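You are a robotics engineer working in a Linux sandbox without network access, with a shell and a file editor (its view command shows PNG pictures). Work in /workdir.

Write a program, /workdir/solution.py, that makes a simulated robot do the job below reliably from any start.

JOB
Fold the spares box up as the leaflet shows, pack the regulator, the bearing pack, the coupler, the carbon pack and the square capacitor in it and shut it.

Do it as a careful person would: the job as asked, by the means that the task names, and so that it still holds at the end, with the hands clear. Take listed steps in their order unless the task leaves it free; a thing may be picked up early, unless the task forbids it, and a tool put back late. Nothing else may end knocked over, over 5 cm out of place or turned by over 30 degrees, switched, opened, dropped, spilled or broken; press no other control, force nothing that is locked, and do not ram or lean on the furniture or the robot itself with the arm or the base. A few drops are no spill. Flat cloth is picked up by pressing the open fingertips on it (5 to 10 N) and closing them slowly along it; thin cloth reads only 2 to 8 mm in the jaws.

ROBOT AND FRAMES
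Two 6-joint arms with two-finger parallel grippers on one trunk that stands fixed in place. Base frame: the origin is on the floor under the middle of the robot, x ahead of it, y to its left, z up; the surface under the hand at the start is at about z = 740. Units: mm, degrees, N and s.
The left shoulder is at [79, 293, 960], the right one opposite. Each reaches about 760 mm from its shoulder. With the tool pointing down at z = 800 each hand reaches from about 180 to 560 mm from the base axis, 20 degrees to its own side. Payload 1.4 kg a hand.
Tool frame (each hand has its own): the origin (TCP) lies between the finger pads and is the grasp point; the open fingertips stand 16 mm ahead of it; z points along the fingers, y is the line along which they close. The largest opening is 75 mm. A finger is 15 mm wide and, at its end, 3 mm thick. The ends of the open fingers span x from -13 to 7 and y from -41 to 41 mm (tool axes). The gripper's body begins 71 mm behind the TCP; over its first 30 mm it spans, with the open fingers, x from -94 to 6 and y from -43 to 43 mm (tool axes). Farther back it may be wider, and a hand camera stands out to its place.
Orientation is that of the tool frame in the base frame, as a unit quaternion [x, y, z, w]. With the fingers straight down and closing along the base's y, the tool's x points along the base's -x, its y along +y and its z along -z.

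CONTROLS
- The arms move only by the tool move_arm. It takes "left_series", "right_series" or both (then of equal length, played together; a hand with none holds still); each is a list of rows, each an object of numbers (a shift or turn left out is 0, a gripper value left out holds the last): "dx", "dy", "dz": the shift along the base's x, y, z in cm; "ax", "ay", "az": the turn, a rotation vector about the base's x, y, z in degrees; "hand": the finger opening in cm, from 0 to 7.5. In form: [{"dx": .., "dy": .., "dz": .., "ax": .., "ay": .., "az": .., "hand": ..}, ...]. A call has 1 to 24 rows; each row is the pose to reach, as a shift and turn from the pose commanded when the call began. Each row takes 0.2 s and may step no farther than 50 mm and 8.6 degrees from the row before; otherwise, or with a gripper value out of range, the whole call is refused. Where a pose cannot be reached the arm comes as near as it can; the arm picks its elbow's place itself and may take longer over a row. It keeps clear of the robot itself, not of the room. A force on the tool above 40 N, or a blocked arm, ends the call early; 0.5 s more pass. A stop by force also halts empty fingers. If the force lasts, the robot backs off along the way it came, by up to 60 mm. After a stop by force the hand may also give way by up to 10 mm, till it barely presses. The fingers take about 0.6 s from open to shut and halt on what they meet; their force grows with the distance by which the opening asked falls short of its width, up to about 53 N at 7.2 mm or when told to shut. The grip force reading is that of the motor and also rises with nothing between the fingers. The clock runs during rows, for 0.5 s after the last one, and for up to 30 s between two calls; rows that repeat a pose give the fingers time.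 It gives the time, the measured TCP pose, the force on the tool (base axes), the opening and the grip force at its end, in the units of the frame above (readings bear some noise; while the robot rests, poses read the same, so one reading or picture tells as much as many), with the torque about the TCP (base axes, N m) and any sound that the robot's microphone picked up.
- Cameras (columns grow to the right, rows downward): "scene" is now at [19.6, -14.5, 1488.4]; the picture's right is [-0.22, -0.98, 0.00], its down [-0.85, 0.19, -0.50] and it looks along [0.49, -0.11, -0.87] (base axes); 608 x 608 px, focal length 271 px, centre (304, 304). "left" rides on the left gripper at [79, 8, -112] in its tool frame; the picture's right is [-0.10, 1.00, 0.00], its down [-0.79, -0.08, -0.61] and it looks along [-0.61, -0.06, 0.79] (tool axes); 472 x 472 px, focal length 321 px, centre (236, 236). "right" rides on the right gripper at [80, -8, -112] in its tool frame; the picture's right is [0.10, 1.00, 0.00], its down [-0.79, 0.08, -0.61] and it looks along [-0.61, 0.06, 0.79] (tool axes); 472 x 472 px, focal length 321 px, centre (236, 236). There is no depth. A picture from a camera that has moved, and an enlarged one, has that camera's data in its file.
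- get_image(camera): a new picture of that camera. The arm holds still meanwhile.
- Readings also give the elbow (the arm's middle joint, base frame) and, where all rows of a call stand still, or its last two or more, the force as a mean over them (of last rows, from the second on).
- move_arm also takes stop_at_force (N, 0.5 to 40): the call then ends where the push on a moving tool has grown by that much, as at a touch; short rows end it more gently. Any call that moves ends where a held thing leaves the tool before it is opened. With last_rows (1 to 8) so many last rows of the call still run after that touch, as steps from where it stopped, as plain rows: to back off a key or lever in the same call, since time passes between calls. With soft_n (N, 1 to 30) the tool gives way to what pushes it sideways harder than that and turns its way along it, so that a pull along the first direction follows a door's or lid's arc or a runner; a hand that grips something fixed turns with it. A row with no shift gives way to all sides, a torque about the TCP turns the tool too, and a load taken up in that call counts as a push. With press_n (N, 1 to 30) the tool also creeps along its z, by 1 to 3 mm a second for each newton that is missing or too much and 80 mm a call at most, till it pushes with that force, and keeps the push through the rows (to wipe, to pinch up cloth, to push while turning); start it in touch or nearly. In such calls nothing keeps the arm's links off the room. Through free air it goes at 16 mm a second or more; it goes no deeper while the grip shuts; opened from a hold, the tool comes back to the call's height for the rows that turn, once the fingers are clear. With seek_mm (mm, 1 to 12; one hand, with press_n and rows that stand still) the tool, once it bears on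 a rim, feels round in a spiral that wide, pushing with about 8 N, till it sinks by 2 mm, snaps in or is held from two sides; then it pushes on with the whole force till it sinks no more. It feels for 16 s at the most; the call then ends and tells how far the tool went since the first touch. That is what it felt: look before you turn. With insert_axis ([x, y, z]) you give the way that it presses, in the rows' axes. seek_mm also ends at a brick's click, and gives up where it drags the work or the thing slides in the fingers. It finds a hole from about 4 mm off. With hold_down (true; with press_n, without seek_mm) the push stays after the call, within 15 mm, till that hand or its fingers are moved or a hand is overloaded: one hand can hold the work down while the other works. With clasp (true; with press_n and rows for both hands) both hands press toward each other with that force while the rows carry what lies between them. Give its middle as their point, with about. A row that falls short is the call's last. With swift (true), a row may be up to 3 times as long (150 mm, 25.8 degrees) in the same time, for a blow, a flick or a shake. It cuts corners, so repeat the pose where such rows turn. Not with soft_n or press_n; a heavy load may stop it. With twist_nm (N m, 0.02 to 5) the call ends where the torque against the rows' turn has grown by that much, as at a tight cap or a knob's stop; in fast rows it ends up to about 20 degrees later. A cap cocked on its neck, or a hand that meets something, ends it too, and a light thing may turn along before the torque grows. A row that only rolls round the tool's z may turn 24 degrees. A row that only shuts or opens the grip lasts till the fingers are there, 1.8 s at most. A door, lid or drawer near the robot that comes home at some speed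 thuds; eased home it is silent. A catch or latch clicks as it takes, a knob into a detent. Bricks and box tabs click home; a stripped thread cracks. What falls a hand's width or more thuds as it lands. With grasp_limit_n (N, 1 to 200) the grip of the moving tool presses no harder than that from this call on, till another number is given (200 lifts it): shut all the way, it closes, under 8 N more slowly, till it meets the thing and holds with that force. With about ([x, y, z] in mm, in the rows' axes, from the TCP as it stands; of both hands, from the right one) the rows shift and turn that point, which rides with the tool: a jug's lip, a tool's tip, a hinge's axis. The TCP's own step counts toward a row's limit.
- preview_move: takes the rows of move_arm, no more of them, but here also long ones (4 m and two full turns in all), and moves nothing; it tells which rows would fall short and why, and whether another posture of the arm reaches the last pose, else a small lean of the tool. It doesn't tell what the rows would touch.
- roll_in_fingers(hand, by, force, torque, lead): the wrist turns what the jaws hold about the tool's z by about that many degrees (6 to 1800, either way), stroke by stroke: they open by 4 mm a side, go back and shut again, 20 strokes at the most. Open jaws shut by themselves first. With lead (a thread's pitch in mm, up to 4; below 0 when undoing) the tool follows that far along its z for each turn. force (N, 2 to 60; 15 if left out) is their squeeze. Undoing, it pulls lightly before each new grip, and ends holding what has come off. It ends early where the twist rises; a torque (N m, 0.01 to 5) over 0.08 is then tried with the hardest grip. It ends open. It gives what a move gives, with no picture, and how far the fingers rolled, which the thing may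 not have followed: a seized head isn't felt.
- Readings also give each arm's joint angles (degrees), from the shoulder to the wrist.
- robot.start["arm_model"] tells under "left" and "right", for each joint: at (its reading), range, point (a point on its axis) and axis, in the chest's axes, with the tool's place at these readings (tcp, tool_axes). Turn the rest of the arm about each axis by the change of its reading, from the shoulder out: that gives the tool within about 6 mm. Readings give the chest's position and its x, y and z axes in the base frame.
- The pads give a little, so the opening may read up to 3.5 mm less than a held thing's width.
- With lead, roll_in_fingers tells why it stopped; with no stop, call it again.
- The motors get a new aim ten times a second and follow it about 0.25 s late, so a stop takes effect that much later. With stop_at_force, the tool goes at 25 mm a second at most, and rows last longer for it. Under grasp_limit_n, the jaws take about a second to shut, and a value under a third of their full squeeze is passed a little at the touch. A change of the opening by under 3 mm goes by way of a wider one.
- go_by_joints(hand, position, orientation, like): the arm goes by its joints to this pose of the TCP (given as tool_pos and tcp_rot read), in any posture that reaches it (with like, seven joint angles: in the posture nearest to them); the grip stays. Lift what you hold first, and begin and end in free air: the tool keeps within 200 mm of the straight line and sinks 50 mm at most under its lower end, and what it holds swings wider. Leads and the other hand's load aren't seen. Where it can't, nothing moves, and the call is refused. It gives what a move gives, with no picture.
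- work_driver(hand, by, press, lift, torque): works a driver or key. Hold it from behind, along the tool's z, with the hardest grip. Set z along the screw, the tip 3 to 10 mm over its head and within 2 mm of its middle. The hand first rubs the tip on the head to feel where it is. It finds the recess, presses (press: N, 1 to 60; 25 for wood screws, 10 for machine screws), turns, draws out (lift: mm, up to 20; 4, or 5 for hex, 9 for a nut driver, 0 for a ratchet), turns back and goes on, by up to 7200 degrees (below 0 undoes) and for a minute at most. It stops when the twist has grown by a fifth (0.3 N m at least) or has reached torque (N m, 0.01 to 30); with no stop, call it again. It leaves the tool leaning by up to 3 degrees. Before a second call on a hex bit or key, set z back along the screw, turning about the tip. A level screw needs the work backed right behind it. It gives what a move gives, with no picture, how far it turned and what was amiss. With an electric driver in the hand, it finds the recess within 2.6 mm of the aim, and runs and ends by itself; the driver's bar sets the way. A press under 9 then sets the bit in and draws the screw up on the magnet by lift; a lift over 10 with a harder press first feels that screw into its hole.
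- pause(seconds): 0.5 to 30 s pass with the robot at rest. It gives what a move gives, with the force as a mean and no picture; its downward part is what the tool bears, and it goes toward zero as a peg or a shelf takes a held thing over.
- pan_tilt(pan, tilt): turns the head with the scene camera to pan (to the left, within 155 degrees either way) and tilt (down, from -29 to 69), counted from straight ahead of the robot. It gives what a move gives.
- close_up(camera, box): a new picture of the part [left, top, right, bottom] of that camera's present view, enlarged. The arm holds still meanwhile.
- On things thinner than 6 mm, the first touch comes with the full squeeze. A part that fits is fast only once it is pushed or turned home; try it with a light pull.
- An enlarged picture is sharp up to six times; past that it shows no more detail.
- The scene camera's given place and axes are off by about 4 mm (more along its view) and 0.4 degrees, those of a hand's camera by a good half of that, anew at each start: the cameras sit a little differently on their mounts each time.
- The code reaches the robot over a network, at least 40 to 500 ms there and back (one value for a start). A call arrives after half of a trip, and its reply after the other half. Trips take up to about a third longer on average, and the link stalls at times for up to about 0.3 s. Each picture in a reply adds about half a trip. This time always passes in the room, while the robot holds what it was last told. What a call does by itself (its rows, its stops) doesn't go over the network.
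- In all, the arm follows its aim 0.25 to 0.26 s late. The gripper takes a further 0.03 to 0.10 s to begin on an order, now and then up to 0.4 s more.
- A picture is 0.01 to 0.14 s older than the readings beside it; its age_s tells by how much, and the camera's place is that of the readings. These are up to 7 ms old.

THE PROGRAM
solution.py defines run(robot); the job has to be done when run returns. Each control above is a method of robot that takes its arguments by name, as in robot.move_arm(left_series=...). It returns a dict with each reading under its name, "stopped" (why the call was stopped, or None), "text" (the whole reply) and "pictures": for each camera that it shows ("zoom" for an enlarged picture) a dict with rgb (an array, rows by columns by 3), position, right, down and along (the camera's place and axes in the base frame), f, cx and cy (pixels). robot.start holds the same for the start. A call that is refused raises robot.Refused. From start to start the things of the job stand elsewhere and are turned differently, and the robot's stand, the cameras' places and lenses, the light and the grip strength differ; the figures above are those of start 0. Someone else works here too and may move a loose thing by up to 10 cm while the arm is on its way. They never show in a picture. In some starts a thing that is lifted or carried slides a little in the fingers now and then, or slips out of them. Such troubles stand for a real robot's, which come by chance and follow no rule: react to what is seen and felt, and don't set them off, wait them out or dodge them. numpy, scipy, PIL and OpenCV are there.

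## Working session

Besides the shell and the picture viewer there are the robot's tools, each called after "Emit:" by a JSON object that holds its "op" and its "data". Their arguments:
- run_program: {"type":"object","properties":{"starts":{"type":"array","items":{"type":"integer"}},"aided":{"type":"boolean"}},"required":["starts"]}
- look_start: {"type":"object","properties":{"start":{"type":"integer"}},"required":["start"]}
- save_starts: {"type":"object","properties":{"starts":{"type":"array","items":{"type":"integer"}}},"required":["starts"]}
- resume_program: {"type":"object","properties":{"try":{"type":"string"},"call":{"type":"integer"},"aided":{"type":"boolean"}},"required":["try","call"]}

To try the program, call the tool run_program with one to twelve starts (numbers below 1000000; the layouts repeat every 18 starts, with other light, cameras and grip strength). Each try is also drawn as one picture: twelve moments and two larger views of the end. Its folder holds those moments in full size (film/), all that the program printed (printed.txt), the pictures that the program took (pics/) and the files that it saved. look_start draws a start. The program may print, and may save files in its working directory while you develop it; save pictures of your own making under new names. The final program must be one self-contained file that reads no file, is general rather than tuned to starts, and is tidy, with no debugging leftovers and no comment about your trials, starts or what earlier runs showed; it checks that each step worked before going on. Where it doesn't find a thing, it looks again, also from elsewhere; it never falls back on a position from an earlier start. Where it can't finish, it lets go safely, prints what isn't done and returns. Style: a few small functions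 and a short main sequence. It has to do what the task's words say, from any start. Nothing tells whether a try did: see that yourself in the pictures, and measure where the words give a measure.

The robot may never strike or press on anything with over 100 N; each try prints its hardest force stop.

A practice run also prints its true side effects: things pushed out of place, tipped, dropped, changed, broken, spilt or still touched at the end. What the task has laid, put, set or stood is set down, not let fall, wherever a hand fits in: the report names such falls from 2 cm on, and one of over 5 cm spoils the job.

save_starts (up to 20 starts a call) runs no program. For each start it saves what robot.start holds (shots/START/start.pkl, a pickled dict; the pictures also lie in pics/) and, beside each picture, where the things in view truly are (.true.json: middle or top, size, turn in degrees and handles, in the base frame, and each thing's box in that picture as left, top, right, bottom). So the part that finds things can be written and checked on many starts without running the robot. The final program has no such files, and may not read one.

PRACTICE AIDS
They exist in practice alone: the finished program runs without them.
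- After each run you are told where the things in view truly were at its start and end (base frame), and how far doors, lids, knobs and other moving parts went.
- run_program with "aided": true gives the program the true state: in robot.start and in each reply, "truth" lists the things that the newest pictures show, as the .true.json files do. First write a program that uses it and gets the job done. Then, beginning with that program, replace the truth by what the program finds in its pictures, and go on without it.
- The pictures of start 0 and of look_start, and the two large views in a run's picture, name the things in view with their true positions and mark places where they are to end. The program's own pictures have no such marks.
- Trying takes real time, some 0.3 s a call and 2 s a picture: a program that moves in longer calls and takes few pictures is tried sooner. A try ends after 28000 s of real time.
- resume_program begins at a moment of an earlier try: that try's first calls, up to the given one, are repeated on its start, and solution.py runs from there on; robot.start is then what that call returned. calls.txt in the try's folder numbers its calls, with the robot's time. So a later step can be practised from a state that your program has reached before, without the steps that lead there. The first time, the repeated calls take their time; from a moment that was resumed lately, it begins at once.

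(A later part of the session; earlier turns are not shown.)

```bash
cd /workdir; ls; ls src tools; wc -l src/*.py; cat b.sh
```

```text
b.sh
pics
runs
shots
solution.py
src
start0
tools
view
src:
box.py
dev.py
e.py
e0.py
e_roll.py
e_shut.py
fold.py
k.py
lid.py
old
pack.py
plan.py
push.py
rig.py
see.py
swing.py

tools:
__pycache__
chk.py
end.py
flatfit.py
force.py
fric.py
j.py
kin0.py
l.py
lay.py
off.py
tips.py
top.py
top2.py
u.py
v.py
   95 src/box.py
   71 src/dev.py
   11 src/e.py
   18 src/e0.py
    6 src/e_roll.py
   28 src/e_shut.py
  169 src/fold.py
   71 src/k.py
   49 src/lid.py
   54 src/pack.py
  106 src/plan.py
   85 src/push.py
  163 src/rig.py
  142 src/see.py
  162 src/swing.py
 1230 total
cd /workdir; cat src/k.py src/box.py src/rig.py src/see.py src/plan.py src/fold.py src/push.py src/swing.py src/lid.py src/pack.py src/dev.py src/e0.py src/e.py > solution.py; python3 tools/chk.py
```

```bash
cd /workdir; cat src/k.py src/box.py src/rig.py
```

```text
import re
from collections import namedtuple
from contextlib import contextmanager
from functools import partial
from itertools import product

import cv2
import numpy as np
from scipy.spatial.distance import cdist
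from scipy.spatial.transform import Rotation

HANDS = ("left", "right")
X, Y, Z = np.eye(3)
TABLE = 740.0
PLATE = (-70, -410, 880), (156, 410, 893)
BASE = {"left": np.array([60.0, 300, 960]), "right": np.array([60.0, -300, 960])}
SENSE = {"left": np.array([-1, 1, 1, 1, -1, -1]), "right": np.ones(6)}
ZERO = np.array([0, 0, 90, 0, 90, 0])
Q_LOW, Q_HIGH = np.array([-148, -88, -88, -88, -88, -118]), np.array([148, 118, 85, 88, 88, 118])
LINKS = np.array([[20, 0, 0], [0, 0, 264], [245, 0, 60], [74, 0, 0], [0, 0, 0], [182.3, 0, -44]])
AXES = np.array([Z, Y, Y, Y, -Z, X])
FLANGE = np.array([[0, 0, 1], [0, 1, 0], [-1, 0, 0.0]])


def unit(v):
    return v / np.linalg.norm(v, axis=-1, keepdims=True)


def rot(axis, degrees):
    """Rotation matrices about one axis, for one angle or an array of them."""
    k = np.cross(np.eye(3), unit(np.asarray(axis, float)))
    t = np.radians(degrees)[..., None, None]
    return np.eye(3) + np.sin(t) * k + (1 - np.cos(t)) * (k @ k)


def rotvec(R):
    return Rotation.from_matrix(R).as_rotvec(degrees=True)


def turn(v):
    return Rotation.from_rotvec(v, degrees=True).as_matrix()


def forward(side, q):
    """Fingertip position, tool axes, joint points and joint axes for joint angles (..., 6)."""
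    p, R = np.broadcast_to(BASE[side], q.shape[:-1] + (3,)), np.eye(3)
    points, axes = [], []
    for i in range(6):
        R = R @ rot(AXES[i], q[..., i])
        points.append(p)
        axes.append(R @ AXES[i])
        p = p + R @ LINKS[i]
    return p, R @ FLANGE, np.stack(points, -2), np.stack(axes, -2)


def inverse(side, p, R):
    """Joint angles for fingertip poses, and how many degrees they stay inside the limits."""
    R = R @ FLANGE.T
    w = p - R @ LINKS[5] - BASE[side]
    pan = np.degrees(np.arctan2(w[..., 1], w[..., 0]))
    M = rot(Z, -pan) @ R
    pitch = np.arctan2(-M[..., 2, 0], M[..., 0, 0])
    a = np.hypot(w[..., 0], w[..., 1]) - LINKS[0, 0] - LINKS[3, 0] * np.cos(pitch)
    b = w[..., 2] + LINKS[3, 0] * np.sin(pitch)
    upper, fore, span = LINKS[1, 2], np.linalg.norm(LINKS[2]), np.hypot(a, b)
    bend = np.arccos(np.clip((span**2 - upper**2 - fore**2) / (2 * upper * fore), -1, 1))
    shoulder = np.arctan2(a, b) - np.arctan2(fore * np.sin(bend), upper + fore * np.cos(bend))
    elbow = bend - np.arctan2(LINKS[2, 0], LINKS[2, 2])
    q = np.degrees(np.stack([np.radians(pan), shoulder, elbow, pitch - shoulder - elbow,
                             -np.arcsin(np.clip(M[..., 1, 0], -1, 1)), np.arctan2(-M[..., 1, 2], M[..., 1, 1])], -1))
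    return q, np.minimum(np.minimum(q - Q_LOW, Q_HIGH - q).min(-1), (upper + fore - span - 5) / 2)


def span(x0, x1, y0, y1):
    return [(x0, y0), (x1, y0), (x1, y1), (x0, y1)]


def both_halves(half):
    return half + [(-x, y) for x, y in half[::-1]]


# The flat blank, x to its right side and y to the lid: panel, parent, way out of the parent, crease, outline.
CARD = 3.0
PANELS = {
    "floor": (None, Y, 0, span(-91.5, 91.5, -81.5, 81.5)),
    "front wall": ("floor", -Y, 81.5, span(-92.5, 92.5, -129.6, -81.5)),
    "wall top": ("front wall", -Y, 129.6, span(-89.3, 89.3, -136.2, -129.6)),
    "inner wall": ("wall top", -Y, 136.2,
                   both_halves([(32, -183), (35, -186), (66, -186), (69, -183), (86, -183), (89, -136.2)])),
    "back wall": ("floor", Y, 81.5, span(-92.5, 92.5, 81.5, 129.6)),
    "lid": ("back wall", Y, 129.6, span(-86.5, 86.5, 129.6, 282.6)),
    "lid flap": ("lid", Y, 282.6, both_halves([(83, 282.6), (71, 324)])),
}
for _hand, _x in (("right", 1), ("left", -1)):
    for _name, _parent, _out, _crease, _outline in (
            ("side", "floor", X * _x, 91.5, span(91.5, 139.8, -78.2, 78.2)),
            ("front ear", _hand + " side", -Y, 78.2,
             [(95.3, -138.7), (128.5, -138.7), (138, -118), (138, -78.2), (95, -78.2)]),
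            ("back ear", _hand + " side", Y, 78.2, [(95, 78.2), (138, 78.2), (138, 114), (128, 134), (95, 134)]),
            ("lid wing", "lid", X * _x, 86.5, [(86.5, 136), (95, 138), (102.5, 143), (110, 150.5), (119, 163.5),
                                               (127.4, 180), (127.4, 261.5), (86.5, 278)])):
        PANELS[f"{_hand} {_name}"] = (_parent, _out, _crease, [(x * _x, y) for x, y in _outline[::_x]])
NAMES = list(PANELS)
SLOTS = [span(32, 68.5, -78.2, -73), span(-68.5, -32, -78.2, -73)]

# The estimated state: box place and turn, crease angles, each arm's joint errors, the scene camera's error.
PLACE = [0, 1, 2]
ANGLE = {name: 2 + i for i, name in enumerate(NAMES) if i}
ERROR = {name: list(range(17 + 6 * i, 23 + 6 * i)) for i, name in enumerate(HANDS + ("scene",))}


def panel_frames(state):
    """For each panel the turn and shift that take its flat coordinates into the room."""
    frames = {"floor": (rot(Z, state[2]), np.array([state[0], state[1], TABLE + CARD / 2]))}
    for name in NAMES[1:]:
        parent, out, crease, _ = PANELS[name]
        R, t = frames[parent]
        fold = rot(np.cross(out, Z), state[ANGLE[name]])
        frames[name] = R @ fold, t + R @ (out - fold @ out) * crease
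    return frames


def outline_points(outline, step):
    """Points along a polygon and their outward normals."""
    corners = np.c_[np.array(outline, float), np.zeros(len(outline))]
    for a, b in zip(corners, np.roll(corners, -1, 0)):
        n = int(np.linalg.norm(b - a) / step)
        for k in range(n):
            yield a + (b - a) * (k + 0.5) / n, unit(np.cross(b - a, Z))


def draw_blank():
    """A map of the flat blank at 2 cells a mm that holds each panel's number, and -1 beside the card."""
    cells = np.full((1400, 1400), -1, np.int32)
    for i, outline in [(i, PANELS[name][3]) for i, name in enumerate(NAMES)] + [(-1, slot) for slot in SLOTS]:
        cv2.fillPoly(cells, [np.round(np.array(outline) * 2 + 700).astype(np.int32)], i)
    return cells


BLANK = draw_blank()


def panel_at(flat):
    cell = np.clip(np.round(flat[..., :2] * 2 + 700), 0, 1399).astype(int)
    return BLANK[cell[..., 1], cell[..., 0]]


RIM = [(i, p, n) for i, name in enumerate(NAMES) for p, n in outline_points(PANELS[name][3], 4.5)]
RIM += [(0, p, -n) for slot in SLOTS for p, n in outline_points(slot, 4.5)]
RIM_PANEL, RIM_POINT, RIM_NORMAL = map(np.array, zip(*RIM))
RIM_CUT = panel_at(RIM_POINT + 1.2 * RIM_NORMAL) < 0


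def on_panels(state, panel, flat):
    R, t = map(np.array, zip(*panel_frames(state).values()))
    return np.einsum("nij,nj->ni", R[panel], flat) + t[panel]


def card_hits(state, eye, points):
    """For each panel, the share of the way from the eye to each point at which the sight line meets it."""
    hits = []
    for i, (R, t) in enumerate(panel_frames(state).values()):
        start, way = (eye - t) @ R, (points - eye) @ R
        share = -start[2] / (way[:, 2] + 1e-9)
        hits.append(np.where((share > 0) & (panel_at(start + way * share[:, None]) == i), share, np.inf))
    return np.array(hits)


Step = namedtuple("Step", "tip axes width force", defaults=(np.zeros(3),))
STIFFNESS = np.radians([80, 80, 80, 10, 10, 10]) * 1000
FRICTION = np.array([[-0.42, -1.15, -1.4, -1.05, -1.05, -0.9], [0.42, 1.15, 0.78, 1.35, 1.05, 0.9]])


class Trouble(Exception):
    """A step did not work."""


def other(side):
    return HANDS[side == "left"]


def joint_load(side, q, force):
    """How far the soft joints must be aimed past their place to push with this force at the fingertips."""
    tip, _, points, axes = forward(side, q)
    levers = np.cross(axes, tip[..., None, :] - points)
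    load = (levers * force[..., None, :]).sum(-1) / STIFFNESS
    lead = np.linalg.norm((np.radians(load)[..., None] * levers).sum(-2), axis=-1, keepdims=True)
    return load * np.minimum(1, 105 / (lead + 1e-9))


def friction_scale(q):
    reach = np.hypot(*(forward("left", q)[2][4] - BASE["left"])[:2])
    return np.array([1, np.interp(reach, [330, 500], [1, 1.6]), 1, 1, 1, 1])


class Arm:
    """What one arm reads and what it was last told."""

    def __init__(self, side, reply):
        self.side, self.friction, self.way = side, FRICTION.copy(), np.zeros(6)
        self.read(reply)
        self.width = self.jaws = self.opening
        self.relax()

    def read(self, reply):
        self.axes = Rotation.from_quat(reply[self.side + "_tcp_rot"]).as_matrix()
        self.tcp = np.array(reply[self.side + "_tool_pos"])
        self.q = self.expected = inverse(self.side, self.tcp + 16 * self.axes[:, 2], self.axes)[0]
        self.opening, self.grip = reply[self.side + "_width"], reply[self.side + "_gripper_force"]
        self.force = np.array(reply[self.side + "_ft_force"])

    def relax(self):
        self.goal, self.load, self.told, self.aim = self.q, np.zeros(6), self.q, (self.tcp, self.axes)

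    def drag(self):
        """How far the joints trail their aims, for the way that each has last turned."""
        return (self.friction.sum(0) + self.way * np.ptp(self.friction, axis=0) * friction_scale(self.expected)) / 2

    def learn_friction(self):
        self.friction += 0.25 * np.clip(self.goal - self.q, -0.6, 0.6) * [self.way == -1, self.way == 1]

    def aims(self, goal, load, width, count):
        """Joint aims and openings on the way to a goal, each set ahead by the friction and the load."""
        for share in np.arange(1, count + 1) / count:
            q = self.goal + (goal - self.goal) * share
            self.way, self.expected = np.clip(self.way + (q - self.expected) / 0.15, -1, 1), q
            told = q + self.drag() + self.load + (load - self.load) * share
            yield np.clip(told, Q_LOW + 0.5, Q_HIGH - 0.5), self.width + (width - self.width) * share
        self.goal, self.load, self.width = goal, load, width

    def bridged(self, aims):
        """The aims, with more put in where a row would be too long."""
        return [(q, width) for start, (end, width) in zip([self.told] + [q for q, _ in aims], aims)
                for q in np.linspace(start, end, rows_between(self.side, start, end, 44, 8) + 1)[1:]]

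    def rows(self, aims):
        """Rows for move_arm."""
        rows, (start, start_axes) = [], self.aim
        for self.told, width in aims:
            tip, axes = forward(self.side, self.told)[:2]
            self.aim = tip - 16 * axes[:, 2], axes
            self.jaws = np.clip(width, 0, 75) if abs(width - self.jaws) > 3.1 or width >= 75 else self.jaws
            values = *(self.aim[0] - start) / 10, *rotvec(axes @ start_axes.T), self.jaws / 10
            rows.append(dict(zip(("dx", "dy", "dz", "ax", "ay", "az", "hand"), map(float, values))))
        return rows


def rows_between(side, a, b, mm, degrees):
    tip, axes = forward(side, np.array([a, b]))[:2]
    angle = max(np.linalg.norm(rotvec(axes[1] @ axes[0].T)), np.abs(a - b).max())
    return int(max(np.linalg.norm(tip[1] - tip[0]) / mm, angle / degrees)) + 1


class Rig:
    """The robot, and what is known of it and of the box."""

    def __init__(self, robot):
        self.robot = robot
        self.arms = {side: Arm(side, robot.start) for side in HANDS}
        self.state = np.zeros(35)
        self.spread = np.diag(np.r_[10, 10, 3, np.full(14, 0.1), np.tile([1, 1, 1, 1.5, 1.5, 1.5], 2),
                                    4, 4, 6, 0.4, 0.4, 0.4] ** 2)

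    def doubt(self, index, by):
        self.spread[index, index] += np.square(by)

    def joints(self, side):
        return self.arms[side].q + self.state[ERROR[side]]

    def tool(self, side):
        return Step(*forward(side, self.joints(side))[:2], self.arms[side].opening)

    def read(self, reply):
        for arm in self.arms.values():
            arm.read(reply)

    def send(self, side, aims, grip):
        """Play joint aims. Where card slips from the jaws the robot goes slack: then both arms take up their aims again."""
        arm, mate = self.arms[side], self.arms[other(side)]
        while aims:
            aims, held = arm.bridged(aims), [(mate.told, mate.width)]
            reply = self.robot.move_arm(**{side + "_series": arm.rows(aims[:24])}, grasp_limit_n=grip)
            self.read(reply)
            stop = reply["stopped"] or ""
            if "left the tool" in stop:
                print("LEFT TOOL")
                for each in (arm, mate):
                    each.told, each.aim = each.q, (each.tcp, each.axes)
                self.send(mate.side, held, 200)
            elif stop or "out of reach" in reply["text"]:
                self.recover(side, bool(stop))
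                raise Trouble(f"the {side} arm was stopped: {stop or reply['text'].split('as the arm can')[1][:100]}")
            aims = aims[int(re.search(r"row (\d+)|$", stop)[1] or 24):]

    def recover(self, side, slack):
        """Find out what the arms are told after a call that ended early."""
        arm = self.arms[side]
        if slack:
            self.arms[other(side)].relax()
        else:
            self.read(self.robot.go_by_joints(hand=side, position=(arm.tcp + 10 * Z).tolist(),
                                              orientation=Rotation.from_matrix(arm.axes).as_quat().tolist()))
        arm.relax()

    def move(self, side, steps, pace=30, grip=200, rest=0):
        """Take a hand through the steps at so many mm a row."""
        arm, aims = self.arms[side], []
        for step in steps:
            q = inverse(side, step.tip, step.axes)[0]
            goal, load = q - self.state[ERROR[side]], joint_load(side, q, step.force)
            count = rows_between(side, arm.goal + arm.load / 3, goal + load / 3, pace, min(7, pace / 2))
            aims += arm.aims(goal, load, step.width, count)
        self.send(side, aims + aims[-1:] * rest, grip)

    def guide(self, side, steps, most, tries=3, near=2.5, pace=10, grip=200):
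        """Take a hand through the steps against a load, pushing harder or less as it lags or leads."""
        force = steps[0].force
        for step in steps:
            for _ in range(tries):
                self.move(side, [step._replace(force=force)], pace, grip)
                tip, _, points, axes = forward(side, self.joints(side))
                levers, miss = np.cross(axes, tip - points), step.tip - tip
                force = force + np.linalg.solve(levers.T @ (levers / np.degrees(STIFFNESS)[:, None]), miss)
                force[2] = min(force[2], 2)
                force *= min(1, most / (np.linalg.norm(force) + 1e-9))
                if np.linalg.norm(miss) < near:
                    break
            tell(self, f"g{self.arms[side].grip:.0f} ff{np.round(rot(Z,-self.state[2])@force).astype(int)}", side)
        return force
```

```bash
cd /workdir; cat src/see.py src/plan.py
```

```text
class View:
    """One picture with its camera, whose place is corrected by the estimated errors."""

    def __init__(self, rig, camera, picture):
        self.camera, self.rgb, self.f = camera, np.asarray(picture["rgb"]), picture["f"]
        self.centre = np.array([picture["cx"], picture["cy"]]) - 0.5
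        self.eye = np.array(picture["position"], float)
        self.axes = np.array([picture["right"], picture["down"], picture["along"]]).T
        self.q = {side: rig.arms[side].q for side in HANDS}
        self.balls = {side: balls(side, rig.joints(side), rig.arms[side].opening) for side in HANDS}
        if camera in HANDS:
            tip, axes = forward(camera, self.q[camera])[:2]
            self.eye, self.axes = (self.eye - tip) @ axes, axes.T @ self.axes
        smooth = cv2.GaussianBlur(self.rgb.astype(np.float32), (0, 0), 0.8)
        self.light = smooth.sum(2) + 20
        self.brown = (smooth[..., 0] - smooth[..., 2]) / self.light

    def pose(self, state):
        error = state[ERROR[self.camera]]
        if self.camera == "scene":
            return self.eye + error[:3], turn(error[3:]) @ self.axes
        tip, axes = forward(self.camera, self.q[self.camera] + error)[:2]
        return tip + axes @ self.eye, axes @ self.axes

    def project(self, state, points):
        eye, axes = self.pose(state)
        local = (points - eye) @ axes
        return self.centre + self.f * local[..., :2] / np.maximum(local[..., 2:], 1)

    def hidden(self, state):
        """The pixels that the robot itself may cover."""
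        mask = np.zeros(self.light.shape, np.uint8)
        eye, axes = self.pose(state)
        for side, (centres, radii) in self.balls.items():
            for centre, radius in zip(centres, radii):
                if side != self.camera and (centre - eye) @ axes[:, 2] > radius + 15:
                    ring = self.project(state, centre + (radius + 8) * SPHERE)
                    cv2.fillConvexPoly(mask, cv2.convexHull(ring.astype(np.int32)), 1)
        if self.camera == "scene":
            plate = np.c_[span(-70, 162, -415, 415), np.full(4, 893)]
            cv2.fillConvexPoly(mask, self.project(state, plate).astype(np.int32), 1)
        else:
            dark = cv2.morphologyEx((self.light < 190).astype(np.uint8), cv2.MORPH_OPEN, np.ones((7, 7)))
            mask |= cv2.dilate(dark, np.ones((9, 9)))
        return mask


SPHERE = unit(np.array([p for p in np.ndindex(4, 4, 4)]) - 1.5)
FINGER_BALLS = np.array([[0, 2, -7, 7], [-8, 4, -28, 14], [-22, 8, -58, 24], [-65, 8, -72, 20]])
HAND_BALLS = np.array([[-14, 24, -102, 26], [-14, -24, -102, 26], [-74, 24, -102, 26], [-74, -24, -102, 26],
                       [-44, 0, -140, 34], [80, 0, -128, 24], [40, 0, -130, 14]])


def balls(side, q, width):
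    """Centres and radii of balls that cover an arm, fingers first."""
    tip, R, points, axes = forward(side, q)
    centres = [tip + R @ (x, y * s, z) + R[..., 1] * np.asarray(width)[..., None] * s / 2
               for x, y, z, _ in FINGER_BALLS for s in (1, -1)]
    centres += [tip + R @ ball[:3] for ball in HAND_BALLS]
    shoulder, elbow, wrist, hub = (points[..., i, :] for i in range(1, 5))
    centres += [hub, hub - 60 * axes[..., 4, :], wrist + 25 * axes[..., 3, :], wrist - 25 * axes[..., 3, :]]
    centres += [wrist + (elbow - wrist) * t for t in (0.2, 0.4, 0.6, 0.8, 1)]
    centres += [elbow + (shoulder - elbow) * t for t in (0.25, 0.5, 0.75, 1)]
    radii = np.r_[FINGER_BALLS[:, 3].repeat(2), HAND_BALLS[:, 3], 36, 38, 38, 38, 42, 45, 50, 60, 65, 50, 50, 50, 55]
    return np.stack(centres, -2), radii


def sample(image, pixels, outside):
    pixels = pixels.astype(np.float32)
    return cv2.remap(image, pixels[..., 0], pixels[..., 1], cv2.INTER_LINEAR, borderValue=outside)


def visible_rim(view, state):
    """The rim points in sight, each on the face that forms the outline, with its normal in the picture."""
    eye = view.pose(state)[0]
    at = lambda shift: on_panels(state, RIM_PANEL, RIM_POINT + shift)
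    middle = at(0)
    sight = unit(middle - eye)
    outward = unit(np.cross(at(np.cross(Z, RIM_NORMAL)) - middle, sight))
    outward *= np.sign(((at(RIM_NORMAL) - middle) * outward).sum(1))[:, None]
    up = ((at(Z) - middle) * outward).sum(1)[:, None]
    ahead = ((at(RIM_NORMAL) - middle) * outward).sum(1)[:, None]
    shift = CARD / 2 * np.where(RIM_CUT[:, None], np.sign(up) * Z, up * Z + ahead * RIM_NORMAL)
    point = at(shift)
    pixels = view.project(state, point)
    normal = unit(view.project(state, point + outward) - pixels + 1e-9)
    first = np.minimum(*[card_hits(state, eye, point + outward * mm).min(0) for mm in (0.7, 3.5)])
    return RIM_POINT + shift, pixels, normal, first


def match_rim(view, state, hidden, reach):
    """Pairs of a point on the card's outline and the edge found for it within so many pixels."""
    flat, pixels, normal, behind = visible_rim(view, state)
    along = np.arange(-reach - 1, reach + 1.1, 0.5)
    line = pixels[:, None] + along[:, None] * normal[:, None]
    brown = np.where(sample(hidden, line, 1) > 0, np.nan, sample(view.brown, line, np.nan))
    drop = np.nan_to_num(brown[:, :-4] - brown[:, 4:])
    found = (drop.max(1) > 0.03) & np.isinf(behind) & ~np.isnan(brown[:, len(along) // 2])
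    edge = pixels + along[drop.argmax(1) + 2, None] * normal
    return RIM_PANEL[found], flat[found], edge[found], normal[found]


def fit(rig, views):
    """Update the state so that the card's outline lies on the edges in the pictures."""
    prior, weight = rig.state.copy(), np.linalg.inv(rig.spread)
    state, masks = prior.copy(), [view.hidden(prior) for view in views]
    for reach in (30, 22, 15, 10, 7, 5, 3, 3):
        matches = [match_rim(view, state, mask, reach) for view, mask in zip(views, masks)]
        miss = lambda s: np.concatenate([((view.project(s, on_panels(s, panel, flat)) - edge) * normal).sum(1)
                                         for view, (panel, flat, edge, normal) in zip(views, matches)])
        base = miss(state)
        slope = np.array([(miss(state + 0.01 * e) - base) / 0.01 for e in np.eye(len(state))]).T
        change = np.zeros(len(state))
        for scale in np.geomspace(reach, max(0.7, reach / 8), 6):
            trust = slope.T / (1 + ((base + slope @ change) / scale) ** 2) / max(3, reach) ** 2
            change = np.linalg.solve(trust @ slope + weight, weight @ (prior - state) - trust @ base)
        state += change
    rig.state, rig.spread = state, np.linalg.inv(trust @ slope + weight)
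    return np.sum(np.abs(base + slope @ change) < 1.5)


def scene_view(rig, points):
    """An enlarged picture from the head that holds these points."""
    pixels = rig.overview.project(rig.state, points)
    size = len(rig.overview.rgb)
    side = int(np.clip(np.ptp(pixels, axis=0).max() + 24, size / 6, size))
    left, top = np.clip((pixels.min(0) + pixels.max(0) - side) / 2, 0, size - side).astype(int).tolist()
    reply = rig.robot.close_up(camera="scene", box=[left, top, left + side, top + side])
    return View(rig, "scene", reply["pictures"]["zoom"])


def look(rig, *cameras):
    views = []
    for camera in cameras:
        if camera == "scene":
            views.append(scene_view(rig, on_panels(rig.state, RIM_PANEL, RIM_POINT)))
        else:
            rig.doubt(ERROR[camera], [0.2, 0.2, 0.2, 0.35, 0.35, 0.35])
            views.append(View(rig, camera, rig.robot.get_image(camera=camera)["pictures"][camera]))
    return fit(rig, views)


def to_block(points, low, high):
    return np.linalg.norm(points - np.clip(points, low, high), axis=-1)


def off_plate(centres, radii):
    return (to_block(centres[..., 4:-4, :], *PLATE) - radii[4:-4]).min(-1) - 34


def freedom(rig, side, q, width, avoid=None, beside=None):
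    """The least room, in mm, that an arm has at these joint angles: to the robot, the room and what it must avoid."""
    centres, radii = balls(side, q, width)
    room = np.minimum(off_plate(centres, radii), (rig.room.distance(centres[..., :-4, :]) - radii[:-4]).min(-1))
    room = np.minimum(room, 3 * (centres[..., 4:, 2] - TABLE - radii[4:] + 5).min(-1))
    for spots, size in filter(None, (avoid, beside, rig.room.things())):
        gaps = cdist(centres.reshape(-1, 3), spots) - size
        room = np.minimum(room, (gaps.min(1).reshape(centres.shape[:-1]) - radii).min(-1))
    return room


def card_spots(state, but=()):
    """The rims of the raised panels, as things to keep clear of."""
    spots = on_panels(state, RIM_PANEL[::3], RIM_POINT[::3])
    keep = (spots[:, 2] > TABLE + 8) & ~np.isin(RIM_PANEL[::3], [NAMES.index(name) for name in but])
    return (spots[keep], -6) if keep.any() else None


def postures(side, steps):
    """Joint angles, their slack, the openings and the forces along a path, or along many paths at once."""
    tips, axes = (np.stack(np.broadcast_arrays(*(step[i] for step in steps)), -2 - i) for i in (0, 1))
    return *inverse(side, tips, axes), *(np.array([step[i] for step in steps], float) for i in (2, 3))


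def ease(rig, side, steps, avoid=None, beside=None):
    """How easily an arm takes a path, from 0 (just so) to 20 (with room to spare)."""
    q, slack, widths, forces = postures(side, steps)
    score = np.array(np.minimum(2 * (slack.min(-1) - 2), 20))
    hopeful = score >= min(-10, score.max())
    q = q[hopeful]
    pressing = np.minimum(off_plate(*balls(side, q + joint_load(side, q, forces), widths)),
                          np.where(forces[:, 2] < -10, rig.room.inside_edge(forward(side, q)[0]) - 25, 99))
    score[hopeful] = np.minimum(score[hopeful], np.minimum(freedom(rig, side, q, widths, avoid, beside), pressing).min(-1))
    return np.where(hopeful, score, score - 100)


def swept(side, steps):
    q, _, widths, _ = postures(side, steps)
    centres, radii = balls(side, q, widths)
    return centres.reshape(-1, 3), np.tile(radii, len(steps))


Plan = namedtuple("Plan", "score side how")
DISLIKE = dict(along=1.5, skew=8, lean=5, sway=3, first=1.5, last=4, x=1.5, y=2)


def plans(rig, maker, choices, touches=(), sides=HANDS, beside=None, state=None):
    """The easiest ways, best first, to take a path: by which hand and with which of the choices."""
    state = rig.state if state is None else state
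    table = np.array(list(product(*choices.values())), float)
    cost = np.abs(table) / (np.abs(table).max(0) + 1e-9) @ [DISLIKE.get(name, 0) for name in choices]
    found = []
    for side in sides:
        steps = sum(maker(state, side, **dict(zip(choices, table.T))), [])
        scores = ease(rig, side, steps[::2], card_spots(state, touches), beside) - cost
        found += [Plan(scores[i], side, dict(zip(choices, table[i]))) for i in np.argsort(-scores)[:5]]
    return sorted(found, key=lambda plan: -plan.score)


def standing(rig, side):
    return balls(side, rig.joints(side), rig.arms[side].opening)


def raised(step, by):
    return step._replace(tip=step.tip + by * Z, force=np.zeros(3))


def drawn_back(step, by):
    return step._replace(tip=step.tip - by * step.axes[..., 2], force=np.zeros(3))


def travel(rig, side, goal):
    """Take a hand through free air to a pose, by the lowest way that is clear."""
    start, end = rig.joints(side), inverse(side, goal.tip, goal.axes)[0]
    ways, shares = [], np.r_[1:12, 11.6, 11.9, 12][:, None] / 12
    for lift, swing in product((0, 6, 12, 20, 30, 42), (0, 15, 35)):
        detour = np.array([swing * np.sign(BASE[side][1]), -lift, -lift / 4, lift / 2, 0, 0])
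        q = start + (end - start) * (1 - np.cos(np.pi * shares)) / 2 + detour * np.sin(np.pi * shares)
        q = np.clip(q, Q_LOW + 2, Q_HIGH - 2)
        room = freedom(rig, side, q, np.full(len(q), goal.width), card_spots(rig.state), standing(rig, other(side)))
        ways.append((np.sum(np.minimum(room - 25, 0) ** 2) + lift + swing, q))
    q = min(ways, key=lambda way: way[0])[1]
    rig.move(side, [Step(*forward(side, row)[:2], goal.width) for row in q], pace=40)
    rig.arms[side].learn_friction()


def park(rig, side):
    q = np.array([8 * np.sign(BASE[side][1]) - 15, -25, 15, 55, 0, 0])
    travel(rig, side, Step(*forward(side, q)[:2], rig.arms[side].width))


def approach(rig, maker, plan):
    """Go to the head of a planned path, look from there, and give the path for what is seen."""
    travel(rig, plan.side, maker(rig.state, plan.side, **plan.how)[0][0])
    look(rig, plan.side)
    return maker(rig.state, plan.side, **plan.how)
```

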